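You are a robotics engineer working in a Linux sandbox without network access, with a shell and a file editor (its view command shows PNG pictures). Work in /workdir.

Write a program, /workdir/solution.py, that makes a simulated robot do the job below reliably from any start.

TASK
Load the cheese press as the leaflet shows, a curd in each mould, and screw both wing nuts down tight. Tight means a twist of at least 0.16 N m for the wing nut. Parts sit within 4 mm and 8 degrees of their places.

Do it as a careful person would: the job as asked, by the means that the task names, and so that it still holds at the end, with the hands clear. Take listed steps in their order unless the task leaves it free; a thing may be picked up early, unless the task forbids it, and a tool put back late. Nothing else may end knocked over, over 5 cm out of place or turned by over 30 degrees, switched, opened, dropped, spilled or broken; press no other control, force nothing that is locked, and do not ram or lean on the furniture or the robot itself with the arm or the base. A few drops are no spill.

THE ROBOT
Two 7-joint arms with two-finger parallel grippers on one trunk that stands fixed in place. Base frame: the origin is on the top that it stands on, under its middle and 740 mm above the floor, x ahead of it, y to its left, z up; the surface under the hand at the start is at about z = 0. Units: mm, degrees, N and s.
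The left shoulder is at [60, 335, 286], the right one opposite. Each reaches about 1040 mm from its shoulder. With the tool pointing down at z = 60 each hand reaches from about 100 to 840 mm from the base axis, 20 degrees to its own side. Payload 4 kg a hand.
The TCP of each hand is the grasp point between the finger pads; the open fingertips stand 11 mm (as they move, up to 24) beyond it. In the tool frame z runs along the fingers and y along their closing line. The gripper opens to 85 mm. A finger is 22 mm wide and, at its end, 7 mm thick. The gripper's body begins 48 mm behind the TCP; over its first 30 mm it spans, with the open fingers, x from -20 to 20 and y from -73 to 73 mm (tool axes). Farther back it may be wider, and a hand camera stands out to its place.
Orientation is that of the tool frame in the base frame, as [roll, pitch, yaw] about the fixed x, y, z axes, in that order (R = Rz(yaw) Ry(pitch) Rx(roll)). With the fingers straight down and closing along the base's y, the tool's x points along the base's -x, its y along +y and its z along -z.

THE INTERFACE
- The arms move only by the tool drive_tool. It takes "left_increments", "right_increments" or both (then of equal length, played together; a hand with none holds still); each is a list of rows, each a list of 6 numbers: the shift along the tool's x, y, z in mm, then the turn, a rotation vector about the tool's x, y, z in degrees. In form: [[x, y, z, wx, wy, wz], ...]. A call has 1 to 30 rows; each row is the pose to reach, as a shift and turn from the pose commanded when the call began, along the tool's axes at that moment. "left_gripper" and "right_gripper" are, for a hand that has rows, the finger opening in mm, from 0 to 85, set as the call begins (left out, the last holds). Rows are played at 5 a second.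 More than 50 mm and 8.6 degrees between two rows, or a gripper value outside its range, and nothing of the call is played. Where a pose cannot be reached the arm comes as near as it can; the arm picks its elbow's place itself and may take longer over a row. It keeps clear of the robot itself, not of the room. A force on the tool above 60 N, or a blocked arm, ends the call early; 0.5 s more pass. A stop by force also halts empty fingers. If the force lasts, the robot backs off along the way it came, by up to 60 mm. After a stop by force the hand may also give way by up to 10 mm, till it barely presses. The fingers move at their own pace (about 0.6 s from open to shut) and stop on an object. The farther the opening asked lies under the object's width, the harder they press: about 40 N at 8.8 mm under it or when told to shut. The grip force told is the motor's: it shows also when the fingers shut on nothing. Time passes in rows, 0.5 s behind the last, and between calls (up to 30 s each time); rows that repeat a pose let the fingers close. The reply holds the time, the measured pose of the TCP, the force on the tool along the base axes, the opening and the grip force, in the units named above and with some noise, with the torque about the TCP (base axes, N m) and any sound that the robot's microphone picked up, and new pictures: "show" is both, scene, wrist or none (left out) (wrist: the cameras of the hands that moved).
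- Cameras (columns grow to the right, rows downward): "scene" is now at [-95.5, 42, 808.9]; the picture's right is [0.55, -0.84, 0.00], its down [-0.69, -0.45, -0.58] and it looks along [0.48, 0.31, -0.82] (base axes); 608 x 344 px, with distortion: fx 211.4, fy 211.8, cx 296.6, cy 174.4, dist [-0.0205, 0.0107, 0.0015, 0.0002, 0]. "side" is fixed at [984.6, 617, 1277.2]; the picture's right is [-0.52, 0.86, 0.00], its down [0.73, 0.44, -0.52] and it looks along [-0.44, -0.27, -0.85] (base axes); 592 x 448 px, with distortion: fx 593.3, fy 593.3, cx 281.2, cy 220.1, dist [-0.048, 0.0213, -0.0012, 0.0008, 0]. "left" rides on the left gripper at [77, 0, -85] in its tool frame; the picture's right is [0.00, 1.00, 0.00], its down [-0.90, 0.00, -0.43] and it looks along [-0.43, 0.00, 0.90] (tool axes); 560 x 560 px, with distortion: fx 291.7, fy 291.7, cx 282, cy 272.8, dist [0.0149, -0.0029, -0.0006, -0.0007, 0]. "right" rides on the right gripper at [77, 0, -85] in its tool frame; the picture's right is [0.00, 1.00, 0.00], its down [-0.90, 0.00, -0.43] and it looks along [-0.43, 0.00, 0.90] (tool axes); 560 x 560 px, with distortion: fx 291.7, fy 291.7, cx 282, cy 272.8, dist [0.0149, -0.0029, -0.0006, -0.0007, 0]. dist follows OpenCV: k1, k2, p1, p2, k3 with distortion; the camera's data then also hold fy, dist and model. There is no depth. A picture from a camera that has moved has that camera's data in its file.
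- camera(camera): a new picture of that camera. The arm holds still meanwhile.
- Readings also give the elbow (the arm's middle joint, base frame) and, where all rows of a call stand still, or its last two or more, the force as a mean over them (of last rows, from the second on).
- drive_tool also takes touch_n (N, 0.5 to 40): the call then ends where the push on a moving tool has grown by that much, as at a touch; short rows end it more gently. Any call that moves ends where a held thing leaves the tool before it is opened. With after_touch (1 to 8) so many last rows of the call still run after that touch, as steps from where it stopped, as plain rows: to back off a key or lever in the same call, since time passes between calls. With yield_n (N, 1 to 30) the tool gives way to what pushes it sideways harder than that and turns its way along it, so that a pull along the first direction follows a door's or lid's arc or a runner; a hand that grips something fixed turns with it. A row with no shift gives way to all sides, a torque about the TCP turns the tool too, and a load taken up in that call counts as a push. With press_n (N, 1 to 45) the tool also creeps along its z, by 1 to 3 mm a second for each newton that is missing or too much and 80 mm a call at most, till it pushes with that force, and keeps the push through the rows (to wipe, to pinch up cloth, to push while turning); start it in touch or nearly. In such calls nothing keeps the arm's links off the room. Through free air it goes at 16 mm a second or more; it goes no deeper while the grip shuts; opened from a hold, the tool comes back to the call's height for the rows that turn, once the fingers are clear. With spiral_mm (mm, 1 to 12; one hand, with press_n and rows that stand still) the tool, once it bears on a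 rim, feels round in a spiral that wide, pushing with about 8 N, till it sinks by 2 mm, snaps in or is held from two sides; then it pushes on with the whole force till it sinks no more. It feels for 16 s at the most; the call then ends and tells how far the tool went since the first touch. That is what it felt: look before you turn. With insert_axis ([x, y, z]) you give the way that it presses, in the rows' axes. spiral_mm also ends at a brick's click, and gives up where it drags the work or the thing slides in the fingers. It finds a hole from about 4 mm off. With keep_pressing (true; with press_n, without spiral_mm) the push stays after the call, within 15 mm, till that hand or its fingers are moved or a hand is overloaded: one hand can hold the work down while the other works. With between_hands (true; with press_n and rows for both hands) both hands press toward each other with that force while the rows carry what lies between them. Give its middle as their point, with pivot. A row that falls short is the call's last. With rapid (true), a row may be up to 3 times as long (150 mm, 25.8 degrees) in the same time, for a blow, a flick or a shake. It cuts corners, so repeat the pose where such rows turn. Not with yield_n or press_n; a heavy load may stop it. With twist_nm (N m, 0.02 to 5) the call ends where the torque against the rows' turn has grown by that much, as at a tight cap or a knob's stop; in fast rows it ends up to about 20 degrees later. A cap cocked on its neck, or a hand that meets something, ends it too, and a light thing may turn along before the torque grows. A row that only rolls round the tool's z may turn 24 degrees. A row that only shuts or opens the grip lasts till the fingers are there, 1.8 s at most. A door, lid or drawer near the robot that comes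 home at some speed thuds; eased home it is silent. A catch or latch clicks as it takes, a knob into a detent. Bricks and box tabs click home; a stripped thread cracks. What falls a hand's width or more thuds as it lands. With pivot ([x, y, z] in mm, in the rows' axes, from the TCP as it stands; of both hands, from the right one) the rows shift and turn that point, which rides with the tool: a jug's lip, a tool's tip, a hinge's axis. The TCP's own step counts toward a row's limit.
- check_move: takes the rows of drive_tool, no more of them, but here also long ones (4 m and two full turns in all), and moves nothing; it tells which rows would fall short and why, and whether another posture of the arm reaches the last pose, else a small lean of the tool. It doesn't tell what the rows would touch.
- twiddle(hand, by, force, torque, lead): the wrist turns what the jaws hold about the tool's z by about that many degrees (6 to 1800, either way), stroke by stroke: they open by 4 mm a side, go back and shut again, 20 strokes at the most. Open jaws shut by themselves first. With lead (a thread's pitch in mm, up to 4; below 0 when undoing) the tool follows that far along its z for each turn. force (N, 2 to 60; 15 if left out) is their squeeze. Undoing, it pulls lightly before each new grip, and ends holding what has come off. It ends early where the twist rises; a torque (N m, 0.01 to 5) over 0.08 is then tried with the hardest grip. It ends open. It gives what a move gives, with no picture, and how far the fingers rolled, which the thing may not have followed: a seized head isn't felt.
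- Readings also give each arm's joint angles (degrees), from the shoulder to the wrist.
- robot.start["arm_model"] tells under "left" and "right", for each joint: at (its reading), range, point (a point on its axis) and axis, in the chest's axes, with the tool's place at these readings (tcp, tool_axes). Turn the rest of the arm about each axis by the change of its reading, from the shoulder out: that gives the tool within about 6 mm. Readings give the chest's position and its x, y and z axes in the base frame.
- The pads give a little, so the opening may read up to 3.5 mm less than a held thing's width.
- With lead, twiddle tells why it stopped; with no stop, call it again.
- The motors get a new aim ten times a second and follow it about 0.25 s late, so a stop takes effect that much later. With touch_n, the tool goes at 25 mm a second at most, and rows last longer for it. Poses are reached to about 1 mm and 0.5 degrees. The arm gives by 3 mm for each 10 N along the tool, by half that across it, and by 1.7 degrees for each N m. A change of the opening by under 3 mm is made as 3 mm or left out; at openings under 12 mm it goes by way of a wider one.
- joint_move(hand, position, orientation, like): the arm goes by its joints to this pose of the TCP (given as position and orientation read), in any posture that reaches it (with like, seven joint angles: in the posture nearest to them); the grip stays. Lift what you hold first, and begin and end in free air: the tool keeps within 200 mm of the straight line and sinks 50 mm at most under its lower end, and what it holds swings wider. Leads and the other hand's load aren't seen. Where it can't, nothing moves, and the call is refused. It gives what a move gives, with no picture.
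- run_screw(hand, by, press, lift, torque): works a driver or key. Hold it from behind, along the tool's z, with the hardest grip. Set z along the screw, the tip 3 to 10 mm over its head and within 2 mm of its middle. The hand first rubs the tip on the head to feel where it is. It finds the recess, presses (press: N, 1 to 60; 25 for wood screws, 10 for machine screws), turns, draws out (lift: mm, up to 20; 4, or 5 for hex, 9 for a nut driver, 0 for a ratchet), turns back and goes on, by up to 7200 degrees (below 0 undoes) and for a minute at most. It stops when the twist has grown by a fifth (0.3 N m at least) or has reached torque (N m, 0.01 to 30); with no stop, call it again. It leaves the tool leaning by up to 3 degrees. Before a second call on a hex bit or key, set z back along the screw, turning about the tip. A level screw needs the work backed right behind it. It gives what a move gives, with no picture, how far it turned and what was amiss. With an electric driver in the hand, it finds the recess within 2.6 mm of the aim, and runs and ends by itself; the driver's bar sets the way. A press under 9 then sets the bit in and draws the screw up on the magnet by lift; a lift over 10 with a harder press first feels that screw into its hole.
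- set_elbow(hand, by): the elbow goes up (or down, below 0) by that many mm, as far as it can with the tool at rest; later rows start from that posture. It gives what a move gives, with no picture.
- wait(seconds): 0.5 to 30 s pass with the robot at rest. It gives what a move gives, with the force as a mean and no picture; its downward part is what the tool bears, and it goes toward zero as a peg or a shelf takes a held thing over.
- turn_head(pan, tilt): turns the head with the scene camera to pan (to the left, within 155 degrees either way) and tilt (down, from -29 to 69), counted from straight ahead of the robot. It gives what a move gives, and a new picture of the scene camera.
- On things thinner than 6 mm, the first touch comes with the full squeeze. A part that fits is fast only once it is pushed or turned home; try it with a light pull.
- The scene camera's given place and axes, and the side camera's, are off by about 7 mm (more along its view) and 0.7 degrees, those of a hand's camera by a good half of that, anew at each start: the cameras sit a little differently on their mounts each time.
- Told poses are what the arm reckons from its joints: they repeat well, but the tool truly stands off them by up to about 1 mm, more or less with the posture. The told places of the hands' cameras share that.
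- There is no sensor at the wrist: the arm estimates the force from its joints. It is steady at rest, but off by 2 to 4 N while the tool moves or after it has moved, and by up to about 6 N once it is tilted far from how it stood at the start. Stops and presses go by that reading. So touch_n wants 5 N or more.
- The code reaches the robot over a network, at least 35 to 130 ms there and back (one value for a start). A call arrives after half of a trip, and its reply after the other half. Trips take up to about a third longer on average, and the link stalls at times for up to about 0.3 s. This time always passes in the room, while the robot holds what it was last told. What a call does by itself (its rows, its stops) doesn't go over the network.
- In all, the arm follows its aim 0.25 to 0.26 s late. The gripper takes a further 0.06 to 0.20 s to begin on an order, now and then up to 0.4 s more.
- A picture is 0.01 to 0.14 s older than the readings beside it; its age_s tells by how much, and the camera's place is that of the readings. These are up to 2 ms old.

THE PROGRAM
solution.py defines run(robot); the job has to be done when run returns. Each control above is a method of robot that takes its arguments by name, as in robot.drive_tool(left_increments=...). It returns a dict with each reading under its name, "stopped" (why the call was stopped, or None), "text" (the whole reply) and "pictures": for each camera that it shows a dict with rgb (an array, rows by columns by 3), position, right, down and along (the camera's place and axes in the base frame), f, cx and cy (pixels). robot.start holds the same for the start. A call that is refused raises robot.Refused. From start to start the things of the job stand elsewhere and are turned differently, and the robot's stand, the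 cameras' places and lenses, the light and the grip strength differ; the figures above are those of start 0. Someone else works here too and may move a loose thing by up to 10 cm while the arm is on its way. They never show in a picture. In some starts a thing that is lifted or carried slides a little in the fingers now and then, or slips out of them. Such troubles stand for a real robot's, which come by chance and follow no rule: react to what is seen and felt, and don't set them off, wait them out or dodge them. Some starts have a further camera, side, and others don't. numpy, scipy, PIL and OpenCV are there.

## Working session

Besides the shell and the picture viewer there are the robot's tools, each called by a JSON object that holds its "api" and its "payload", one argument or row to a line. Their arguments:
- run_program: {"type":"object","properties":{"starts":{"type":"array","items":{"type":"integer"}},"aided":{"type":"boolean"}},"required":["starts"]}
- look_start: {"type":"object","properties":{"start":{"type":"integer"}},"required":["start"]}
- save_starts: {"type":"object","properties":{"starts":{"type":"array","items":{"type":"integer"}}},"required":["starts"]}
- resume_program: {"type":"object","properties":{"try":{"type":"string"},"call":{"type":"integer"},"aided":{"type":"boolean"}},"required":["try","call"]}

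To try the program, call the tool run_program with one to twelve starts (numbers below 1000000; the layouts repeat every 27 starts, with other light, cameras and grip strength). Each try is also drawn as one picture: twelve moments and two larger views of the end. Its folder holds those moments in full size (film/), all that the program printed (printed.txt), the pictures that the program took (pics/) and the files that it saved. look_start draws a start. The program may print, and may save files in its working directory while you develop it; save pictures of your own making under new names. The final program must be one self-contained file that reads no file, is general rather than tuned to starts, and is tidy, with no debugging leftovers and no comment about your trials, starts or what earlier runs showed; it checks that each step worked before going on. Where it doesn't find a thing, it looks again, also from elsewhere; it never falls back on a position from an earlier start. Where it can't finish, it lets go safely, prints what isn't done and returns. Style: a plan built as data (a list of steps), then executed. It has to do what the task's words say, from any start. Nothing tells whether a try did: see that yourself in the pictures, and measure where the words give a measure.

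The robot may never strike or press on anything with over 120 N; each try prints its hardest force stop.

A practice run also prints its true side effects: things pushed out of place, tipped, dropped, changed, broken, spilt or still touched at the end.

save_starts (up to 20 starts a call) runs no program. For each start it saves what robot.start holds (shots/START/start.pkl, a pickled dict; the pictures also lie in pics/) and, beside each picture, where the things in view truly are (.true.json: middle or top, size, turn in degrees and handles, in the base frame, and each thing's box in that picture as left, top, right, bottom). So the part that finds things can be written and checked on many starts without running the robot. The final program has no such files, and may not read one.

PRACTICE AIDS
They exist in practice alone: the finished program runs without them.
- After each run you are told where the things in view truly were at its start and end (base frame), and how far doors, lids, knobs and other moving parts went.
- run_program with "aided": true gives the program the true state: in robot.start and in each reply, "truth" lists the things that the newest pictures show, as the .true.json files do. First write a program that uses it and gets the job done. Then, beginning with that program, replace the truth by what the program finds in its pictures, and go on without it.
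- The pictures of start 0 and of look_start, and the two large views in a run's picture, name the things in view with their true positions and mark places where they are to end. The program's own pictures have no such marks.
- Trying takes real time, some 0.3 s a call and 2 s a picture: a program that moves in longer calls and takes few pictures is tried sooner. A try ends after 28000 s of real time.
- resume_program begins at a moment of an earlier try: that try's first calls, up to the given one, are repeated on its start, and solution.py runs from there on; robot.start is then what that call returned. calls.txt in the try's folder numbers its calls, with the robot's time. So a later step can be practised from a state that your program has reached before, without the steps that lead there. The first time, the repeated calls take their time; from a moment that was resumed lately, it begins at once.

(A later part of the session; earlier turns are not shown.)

View /tmp/m.png

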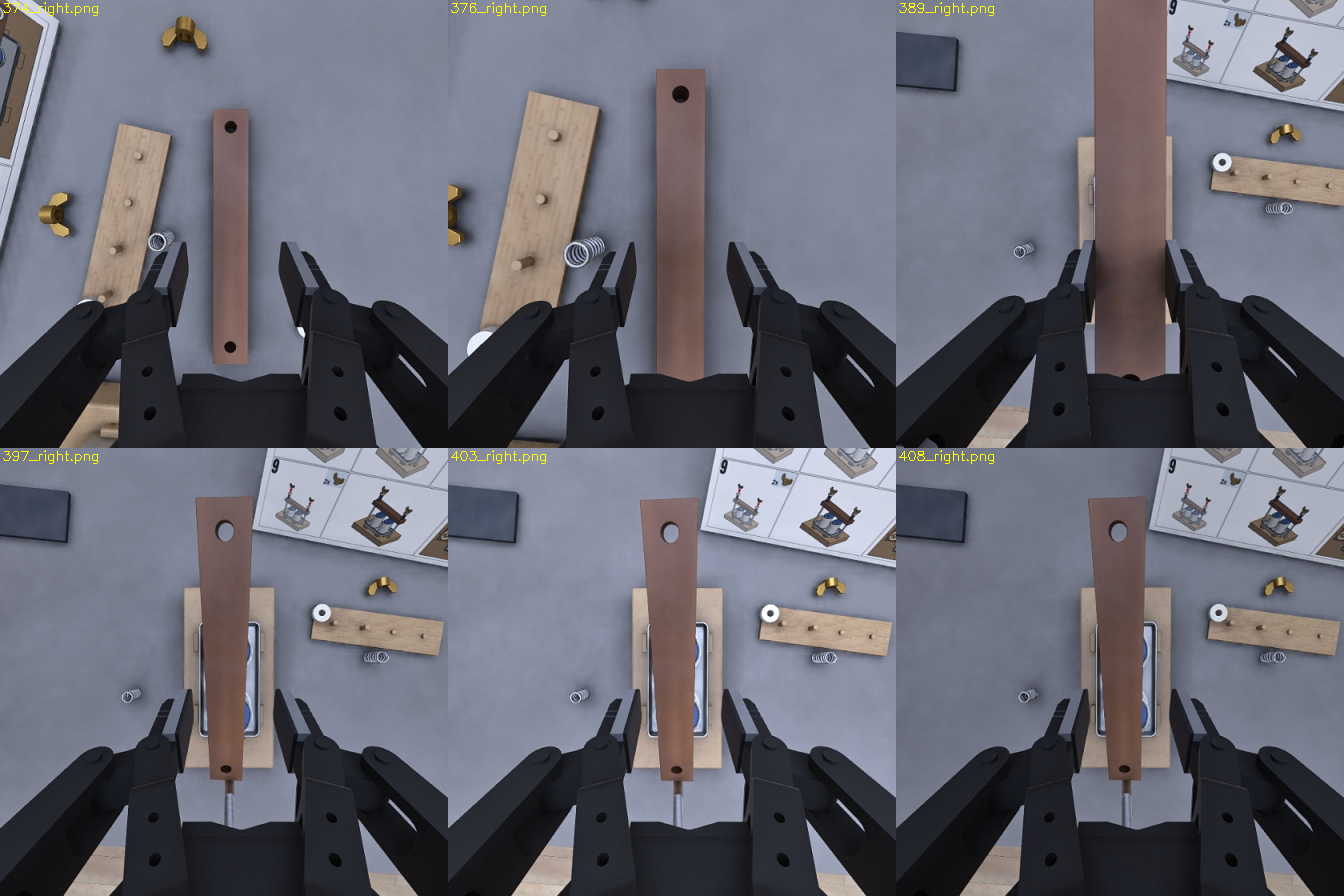

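```bash
cd /workdir; wc -l src/*; sed -n 1,330p src/h_job.py
```

```text
   127 src/a_head.py
   227 src/b_arm.py
   231 src/c_shapes.py
   329 src/d_vision.py
   308 src/e_scene.py
   660 src/f_plan.py
   163 src/g_bench.py
   382 src/h_job.py
  2427 total
# ---------------------------------------------------------------- handling the parts

# How a part may have moved in the fingers, on its way or in a try that failed: mm ahead, mm down, degrees round the
# pads, and by how much that has to fit the picture better than no move.
SLID = [*[(0, down, 0, 0.1) for down in (3, 6, 9, 12)], *[(ahead, 0, 0, 0.2) for ahead in (-8, -4, 4, 8)]]
BUMPED = [*[(0, down, 0, 0.18) for down in (-4, 4, 8)], *[(ahead, 0, 0, 0.08) for ahead in (-3, 3)]]
SWUNG = [(0, 0, angle, 0.08) for angle in (-18, -12, -6, 6, 12, 18)]
# Where a part is offered to its place, one try after the other: mm ahead and mm sideways.
OFFERS = [(0, 0), (0, 0), (1.8, 0), (-1.8, 0), (0, 1.8), (0, -1.8)]
# A part that bears on a rim is rubbed once round a circle of these radii and then in a spiral back to the middle.
RUBS = (2.8, 4.0)
SPIRAL = np.minimum(np.linspace(2, 0, 28), 1)[:, None] * level(30 * np.arange(28))


def seen_in_hand(load, view, moves):
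    """The pose of a held part in the tool's axes, as the hand's camera shows it."""
    close = view.from_tool()
    axes = np.array([np.cross(close.up, [0, 1, 0]), [0, 1, 0], -close.up]).T
    overhang = np.sign(load.middle[1]) * (abs(load.middle[1]) > 20)     # a part held by its edge sags as it slides
    play, pivot = 0.18 if load.kind.radius < 50 else FIXED, (load.kind.radius / 100) ** 2
    tries = []
    for ahead, down, angle, handicap in [(0, 0, 0, 0), *moves]:
        pose = nudged(load.pose, load.middle, np.r_[axes @ [ahead, 0, down], axes @ [overhang * down / 2, 0, 0]])
        pads = min(load.middle[2], 12) * UP
        seen = replace(load, pose=nudged(pose, pads, np.array([0, 0, 0, 0, angle, 0])))
        slack = (FIXED, 0.3, 3) if down else (3 if ahead else play, 0.3, FIXED)
        fit([seen], [close], (), (*slack, 1 if overhang else FIXED, 2 if angle else pivot, FIXED), (8, 5, 3, 2), axes=axes)
        if not handicap or np.abs(seen.corners - load.corners).max() > 1.5:
            tries.append(replace(seen, score=seen.score - handicap))
    return max(tries, key=merit).pose


class Hands(Bench):
    """Picks parts up, sets them down and fits them."""

    def holding(self):
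        arm, hold = self.working, self.grasp.hold
        return arm.grips() and min(0.65 * hold.width - 0.5, hold.shut + 3) < arm.width < hold.width + 4

    def lower(self, goal, touch=7.0, slowly=0.0):
        """Goes down to the goal, feeling its way, the first stretch slowly. Returns how far over it the hand was stopped."""
        arm, height = self.working, np.inf
        while height - arm.aim[2, 3] > 1.5:
            height = arm.aim[2, 3]
            between = shifted(goal, max(0, height - slowly - goal[2, 3]) * UP)
            stopped = arm.play(straight(arm.aim, between, 1.25) + straight(between, goal, 5), touch_n=touch)
            if stopped and self.grasp and not self.holding():
                raise Dropped("it slipped out of the fingers")
            if not stopped or arm.aim[2, 3] < goal[2, 3] + 1:
                break
        return arm.aim[2, 3] - goal[2, 3]

    def approach(self, grasp):
        """Hovers over the part and looks at it twice on the way. Returns the grasp for the part as it is seen."""
        arm, part, views = grasp.arm, grasp.part, []
        self.travel(arm, self.planner.lookout(grasp), grasp.opening)
        for next_height in (HOVER, grasp.depth):
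            views.append(self.look())
            before = part.pose
            if self.scene.refine(part, views[-1:], (8, 5, 3, 2)):
                self.scene.refine(part, views)
                grasp = grasp.following(before)
            else:
                part.pose = before
                self.miss(part)
            arm.move(shifted(grasp.pose, next_height * UP), 20)
        return grasp

    def pick(self, grasp):
        """Grips the part."""
        arm, grasp = grasp.arm, self.approach(grasp)
        if self.vouched is grasp.part:
            self.vouched = None
        arm.settle()
        soft = grasp.part.kind is CURD
        if self.lower(shifted(grasp.pose, -2 * soft * UP)) < 2.5:
            arm.settle()
            if soft:
                arm.grip_softly(grasp.hold.shut - self.dent)
                self.dent = min(self.dent + 0.4, 1.6)
            else:
                arm.grip(grasp.hold.shut)
            self.grasp = grasp
            if self.holding():
                return self.scene.things.remove(grasp.part)
            self.grasp = None
            arm.grip(grasp.opening)
        self.planner.shun(arm, grasp.pose)
        arm.move(shifted(grasp.pose, HOVER * UP), 15)
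        self.doubt(grasp.part)
        raise Trouble("the fingers did not get hold of it")

    def let_go(self, lift, way=UP):
        """Opens the fingers, notes where the part was left and draws straight back."""
        arm, grasp = self.working, self.grasp
        grasp.part.pose = arm.pose @ grasp.held
        self.scene.things.append(grasp.part)
        self.grasp = None
        arm.grip(grasp.release)
        arm.play(straight(arm.aim, shifted(arm.aim, lift * way), 12))

    def set_down(self, goal):
        """Sets the held part on the table."""
        part = self.grasp.part
        self.travel(self.working, shifted(goal, LIFT * UP))
        self.lower(goal)
        self.let_go(HOVER)
        if part.tilt < 50:
            part.pose = part.kind.resting(UPRIGHT, *part.middle[:2], bearing(part.pose[:3, 0]))

    def lift(self):
        """Lifts the gripped part clear of what it lies on."""
        arm = self.working
        arm.play(straight(arm.aim, shifted(arm.aim, LIFT * UP), 10))
        if not self.holding():
            raise Dropped("it slipped out of the fingers")

    def drag(self, move):
        """Draws the held part over the table, or tips it till it falls over."""
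        arm, part = self.working, self.grasp.part
        arm.play(straight(arm.aim, move @ arm.aim, 8, 2), touch_n=12)
        self.let_go(HOVER, move[:3, 2])
        if move[2, 2] < 0.9:
            self.astray = part

    def take_aim(self, step, goal, moves):
        """Hovers where the held part is seen to be in line with its place. Returns the pose at which it is in."""
        arm, grasp = self.working, self.grasp
        for _ in range(3):
            if not self.holding():
                raise Dropped("it slipped out of the fingers")
            view = self.look()
            if step.kind is not SPRING:     # a coil looks the same at any depth in the fingers
                grasp.held = seen_in_hand(grasp.load, view, moves)
                view.load = [Thing(step.kind, view.tool @ grasp.held)]
            if not self.scene.fit_press([view], self.scene.placed[step.onto]):
                self.miss(self.scene.placed["base"])
            goal, before = self.planner.aimed(step, grasp, goal), goal
            if np.linalg.norm(goal[:3, 3] - before[:3, 3]) < 2.2 and angle_between(goal[:3, :3], before[:3, :3]) < 1.5:
                break
            arm.move(shifted(goal, step.over * UP), 10)
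        return goal

    def insert(self, step, goal):
        """Brings the held part over its place, works it in and lets go."""
        arm = self.working
        self.travel(arm, shifted(goal, step.over * UP))
        for number, (ahead, sideways) in enumerate(OFFERS if step.kind is NUT else OFFERS[:4]):
            may_swing = step.kind is BAR or (number and step.kind is not NUT)
            goal = self.take_aim(step, goal, (BUMPED if number else SLID) + (SWUNG if may_swing else []))
            heading = heading_and_lean(goal)[0]
            went_in = self.offer(step, shifted(goal, ahead * level(heading) + sideways * level(heading + 90)))
            held_fast = not went_in and arm.play(straight(arm.aim, shifted(goal, step.over * UP), 5), touch_n=15)
            if went_in or held_fast:
                return self.let_go(goal[2, 3] + step.over + 15 - arm.aim[2, 3])
        raise Trouble("it would not go in")

    def offer(self, step, goal):
        """One try at getting the part in. Returns whether it is in, or may have fallen in."""
        try:
            if self.lower(shifted(goal, (step.entry - step.fall + 5) * UP)) < 1:
                self.working.settle()
            return self.start_thread(goal) if step.kind is NUT else self.feel_in(step, goal)
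        except Dropped:
            return not self.holding()

    def feel_in(self, step, goal):
        """Lowers the part, and rubs it round wherever it is held up. Returns whether it came down to its place."""
        short, radii, doubt = self.lower(goal, slowly=10), list(RUBS), step.snug
        while radii and (doubt or short >= step.give):
            self.working.follow(shifted(goal, max(0, short - 1.5) * UP + radii[0] * SPIRAL))
            short, before, doubt = self.lower(goal, step.push, slowly=5), short, False
            if before - short < 5:
                radii.pop(0)
        if short < step.give and step.onto != "base":
            self.working.move(shifted(self.working.aim, -self.planner.off_centre(step)))
        return short < step.give

    def start_thread(self, goal):
        """Sets the nut on the rod, gives it most of a turn and tries it with a light pull."""
        arm = self.working
        self.lower(shifted(goal, -4 * UP), 5, slowly=9)
        start, axis = arm.aim, (arm.aim @ self.grasp.held)[:3, 3]
        turns = np.arange(7.5, START_TURN + 1, 7.5)
        arm.play([nudged(start, axis, np.r_[np.zeros(5), -angle]) for angle in turns], press_n=5)
        eased, forces = shifted(arm.aim, 1.5 * UP), []
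        for lift in (0, 3.5, 5.5, 7.5):
            arm.play([shifted(eased, lift * UP)], rest=3)
            forces.append(arm.reading("ft_force")[2])
            if forces[0] - forces[-1] > 7:
                arm.play([eased])
                return True
        arm.play(arm.arc(arm.aim, shifted(start, 7 * UP)))
        return False

    def run_down(self, nut, bottom):
        """Screws the nut down stroke by stroke, with the fingers astride its hub. Returns whether it came tight."""
        place = np.r_[nut.pose[:2, 3], ROD_TOP + 1 + fingertip(STRADDLE)]
        arm, start = self.planner.turning_start(place, self.working)

        def hand():
            return wrap(start - 140 - heading_and_lean(arm.aim)[0]) + 140

        def wings():
            return (start - bearing(nut.pose[:3, 0]) + 10) % 180 - 10

        if arm is not self.working or np.linalg.norm(arm.aim[:2, 3] - place[:2]) > 10:
            self.travel(arm, tool_pose(place + 40 * UP, start - wings()), CLEAR_OF_WINGS)
        arm.move(tool_pose(place, start - hand()), 10, CLEAR_OF_WINGS)
        tight = False
        for _ in range(18):
            arm.aim = tool_pose(place, start - hand())
            arm.roll(wings() - hand(), 22)
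            arm.grip(STRADDLE)
            stopped = arm.roll(STROKE - wings(), 20 if nut.pose[2, 3] > bottom + 2.7 else 8, twist_nm=0.35)
            twist = self.twist_on() if stopped else 0
            turned = hand() - WING_PLAY - wings()
            nut.pose = nudged(nut.pose, nut.middle, np.r_[0, 0, -PITCH * turned / 360, 0, 0, -turned])
            if twist > TIGHT:
                arm.roll(-10, 5, rest=3)
                tight = twist - arm.reading("wrist_torque")[2] > 2 * LEAST_TWIST
            arm.grip(CLEAR_OF_WINGS)
            if tight:
                break
        arm.move(shifted(arm.aim, 45 * UP), 15)
        return tight

    def twist_on(self):
        """Turns on in small steps till the twist at rest says that the nut is tight. Returns that twist."""
        arm = self.working
        for _ in range(16):
            if arm.reading("wrist_torque")[2] > TIGHT:
                break
            arm.roll(1.5, 1.5, rest=3)
        return arm.reading("wrist_torque")[2]

    def empty_hand(self):
        """Sets down what the working hand still holds after a trouble."""
        for _ in range(3):
            if self.grasp and self.holding():
                with suppress(Trouble):
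                    self.set_down(self.planner.anywhere(self.grasp))
        if self.grasp and self.holding():
            with suppress(Dropped):
                self.lower(shifted(self.working.aim, -hand_over_table(self.working.aim, self.grasp.release) * UP))
                self.let_go(HOVER)
        if self.grasp:
            self.working.grip(self.grasp.release)
            self.grasp = None


# ---------------------------------------------------------------- carrying out the plan

ATTEMPTS = 20


class Job(Hands):
    """Carries out the steps of a plan and checks each of them."""

    def __init__(self, robot, plan):
        super().__init__(robot)
        self.plan, self.done = plan, set()

    @property
    def pending(self):
        return [step for step in self.plan if step not in self.done]

    def carry_out(self):
        self.survey()
        actions, attempts = {"fit": self.fit_part, "tighten": self.tighten}, dict.fromkeys(self.plan, 0)
        while self.pending:
            step = self.pending[0]
            attempts[step] += 1
            if attempts[step] > ATTEMPTS:
                raise Trouble(f"no way was found to {step}")
            try:
                if self.astray:
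                    self.track_down(self.astray)
                if actions[step.action](step):
                    self.done.add(step)
                    self.vouched, self.dent = None, 0.0
            except Lost:
                raise
            except Trouble as trouble:
                print(f"{step}: {trouble}")
                self.empty_hand()

    def fit_part(self, step):
        """Takes a part to its place, or else to a spot from which it can be taken there. Returns whether it is in place."""
        if len(self.scene.of(step.kind)) < step.kind.count:
            self.scene.things.append(self.find(step.kind, self.working.aim[:3, 3] * [1, 1, 0]))
            self.scene.lay_flat(self.scene.things[-1])
        for part in self.scene.loose(step.kind):        # a part that got away may have fallen into its place
            if step.kind is not NUT and self.near_place(step, part) and self.in_place(step, part):
                self.scene.placed[step.name] = part
                return True
        option = self.planner.choose(step, self.scene.loose(step.kind))
        if not option:
            self.planner.shunned.clear()
            for part in self.scene.loose(step.kind):
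                self.track_down(part)
            raise Trouble("no hand can take it as it lies")
        self.pick(option.grasp)
        if option.dragged:
            self.drag(option.goal @ inverse(option.grasp.pose))
            return False
        self.lift()
        if not option.final:
            self.set_down(option.goal)
            return False
        self.insert(step, option.goal)
        self.shake_down(step, option)
        if not self.in_place(step, option.grasp.part):
            raise Trouble("it does not sit at its place")
        self.scene.placed[step.name] = option.grasp.part
        return True

    def shake_down(self, step, option):
        """Jogs a part that may hang on the rods between the open fingers, till it is seen to be down."""
        arm, over = self.working, self.working.aim
        for reach in step.jogs:
            if self.seated(step, option.grasp.part, [self.look()]).score > step.sure:
                break
            astride = self.planner.aimed(step, option.grasp, option.goal)
            arm.move(shifted(astride, (over[2, 3] - astride[2, 3]) * UP), 10)
            self.lower(shifted(astride, -4 * UP))
            arm.play(shifted(arm.aim, reach * np.sin(np.linspace(0, 4 * np.pi, 29))[:, None] * arm.aim[:3, 1]))
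            arm.play(straight(arm.aim, shifted(arm.aim, (over[2, 3] - arm.aim[2, 3]) * UP), 12))

    def tighten(self, step):
```

```bash
cd /workdir/runs/053_start2057 && grep -n camera calls.txt | awk '{print $1,$2}' | tr '\n' ';' ; echo; sed -n 340,384p calls.txt | tr '\n' ';'; echo; for f in 374 376 389 397 403 408; do echo $f; cat pics/${f}_right.json | tr -d ' \n' | cut -c1-600; echo; done
```

```text
7:7 18.7;10:10 25.3;12:12 29.2;14:14 33.1;16:16 36.1;20:20 41.4;22:22 44.3;24:24 46.8;26:26 49.4;28:28 52.2;30:30 55.0;32:32 57.5;34:34 60.7;36:36 64.7;38:38 68.8;40:40 71.8;46:46 101.8;48:48 103.5;61:61 119.3;63:63 120.5;70:70 135.8;80:80 162.4;82:82 164.2;96:96 181.7;107:107 200.3;112:112 210.3;114:114 212.0;127:127 235.8;138:138 254.4;142:142 263.0;144:144 264.7;157:157 282.1;166:166 294.1;170:170 301.4;172:172 303.1;241:241 378.5;245:245 386.9;248:248 395.5;250:250 397.2;267:267 419.1;274:274 429.6;281:281 449.4;283:283 451.1;294:294 466.0;303:303 477.1;307:307 483.4;309:309 485.2;320:320 501.3;329:329 512.3;333:333 518.4;335:335 520.1;347:347 535.2;355:355 548.6;360:360 564.1;365:365 579.7;370:370 595.2;375:375 610.8;380:380 626.4;383:383 628.7;387:387 634.6;390:390 636.8;393:393 639.5;400:400 656.7;403:403 683.5;406:406 686.7;409:409 689.3;412:412 692.6;415:415 695.6;420:420 734.6;423:423 741.1;425:425 745.0;427:427 748.9;429:429 751.9;433:433 757.4;435:435 760.2;437:437 762.7;439:439 765.3;441:441 768.0;443:443 770.8;445:445 773.1;447:447 776.3;449:449 780.3;451:451 784.2;453:453 787.2;457:457 823.4;459:459 825.8;463:463 831.4;465:465 836.2;467:467 838.3;469:469 841.5;471:471 845.4;473:473 849.3;475:475 852.3;
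340 525.8 s drive_tool;341 526.6 s drive_tool;342 527.8 s drive_tool;343 529.2 s drive_tool;344 529.4 s check_move;345 532.3 s drive_tool;346 535.1 s drive_tool;347 535.2 s camera;348 537.1 s drive_tool;349 537.9 s drive_tool;350 538.7 s drive_tool;351 543.2 s drive_tool;352 545.0 s drive_tool;353 546.1 s drive_tool;354 548.5 s drive_tool;355 548.6 s camera;356 549.8 s drive_tool;357 554.9 s drive_tool;358 561.5 s drive_tool;359 564.1 s drive_tool;360 564.1 s camera;361 565.3 s drive_tool;362 570.5 s drive_tool;363 577.1 s drive_tool;364 579.6 s drive_tool;365 579.7 s camera;366 580.9 s drive_tool;367 586.0 s drive_tool;368 592.6 s drive_tool;369 595.2 s drive_tool;370 595.2 s camera;371 596.4 s drive_tool;372 601.6 s drive_tool;373 608.2 s drive_tool;374 610.8 s drive_tool;375 610.8 s camera;376 612.0 s drive_tool;377 617.1 s drive_tool;378 623.7 s drive_tool;379 626.3 s drive_tool;380 626.4 s camera;381 626.6 s check_move;382 628.6 s drive_tool;383 628.7 s camera;384 628.8 s check_move;
374
{"position":[822.6,-162.5,256.2],"right":[0.12,-0.9928,-0.0019],"down":[-0.9923,-0.12,0.0304],"along":[-0.0304,-0.0018,-0.9996],"f":291.7,"cx":282.0,"cy":272.8,"fy":291.7,"dist":[0.0149,-0.0029,-0.0006,-0.0007,0],"model":"radial","age_s":0.034}

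376
{"position":[822.6,-162.0,191.3],"right":[0.1201,-0.9928,-0.0019],"down":[-0.9923,-0.1201,0.0309],"along":[-0.0309,-0.0018,-0.9995],"f":291.7,"cx":282.0,"cy":272.8,"fy":291.7,"dist":[0.0149,-0.0029,-0.0006,-0.0007,0],"model":"radial","age_s":0.05}

389
{"position":[552.8,-102.9,378.6],"right":[0.9997,0.0259,-0.0044],"down":[0.026,-0.9992,0.0317],"along":[-0.0035,-0.0318,-0.9995],"f":291.7,"cx":282.0,"cy":272.8,"fy":291.7,"dist":[0.0149,-0.0029,-0.0006,-0.0007,0],"model":"radial","age_s":0.036}

397
{"position":[552.3,-106.0,394.2],"right":[0.9995,0.0342,-0.0013],"down":[0.0342,-0.999,0.0262],"along":[-0.0005,-0.0262,-0.9997],"f":291.7,"cx":282.0,"cy":272.8,"fy":291.7,"dist":[0.0149,-0.0029,-0.0006,-0.0007,0],"model":"radial","age_s":0.029}

403
{"position":[551.5,-105.0,394.3],"right":[0.9995,0.0335,-0.0013],"down":[0.0335,-0.9991,0.0264],"along":[-0.0005,-0.0264,-0.9997],"f":291.7,"cx":282.0,"cy":272.8,"fy":291.7,"dist":[0.0149,-0.0029,-0.0006,-0.0007,0],"model":"radial","age_s":0.044}

408
{"position":[551.1,-105.9,394.3],"right":[0.9995,0.0337,-0.0013],"down":[0.0337,-0.9991,0.0257],"along":[-0.0004,-0.0258,-0.9997],"f":291.7,"cx":282.0,"cy":272.8,"fy":291.7,"dist":[0.0149,-0.0029,-0.0006,-0.0007,0],"model":"radial","age_s":0.036}
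```

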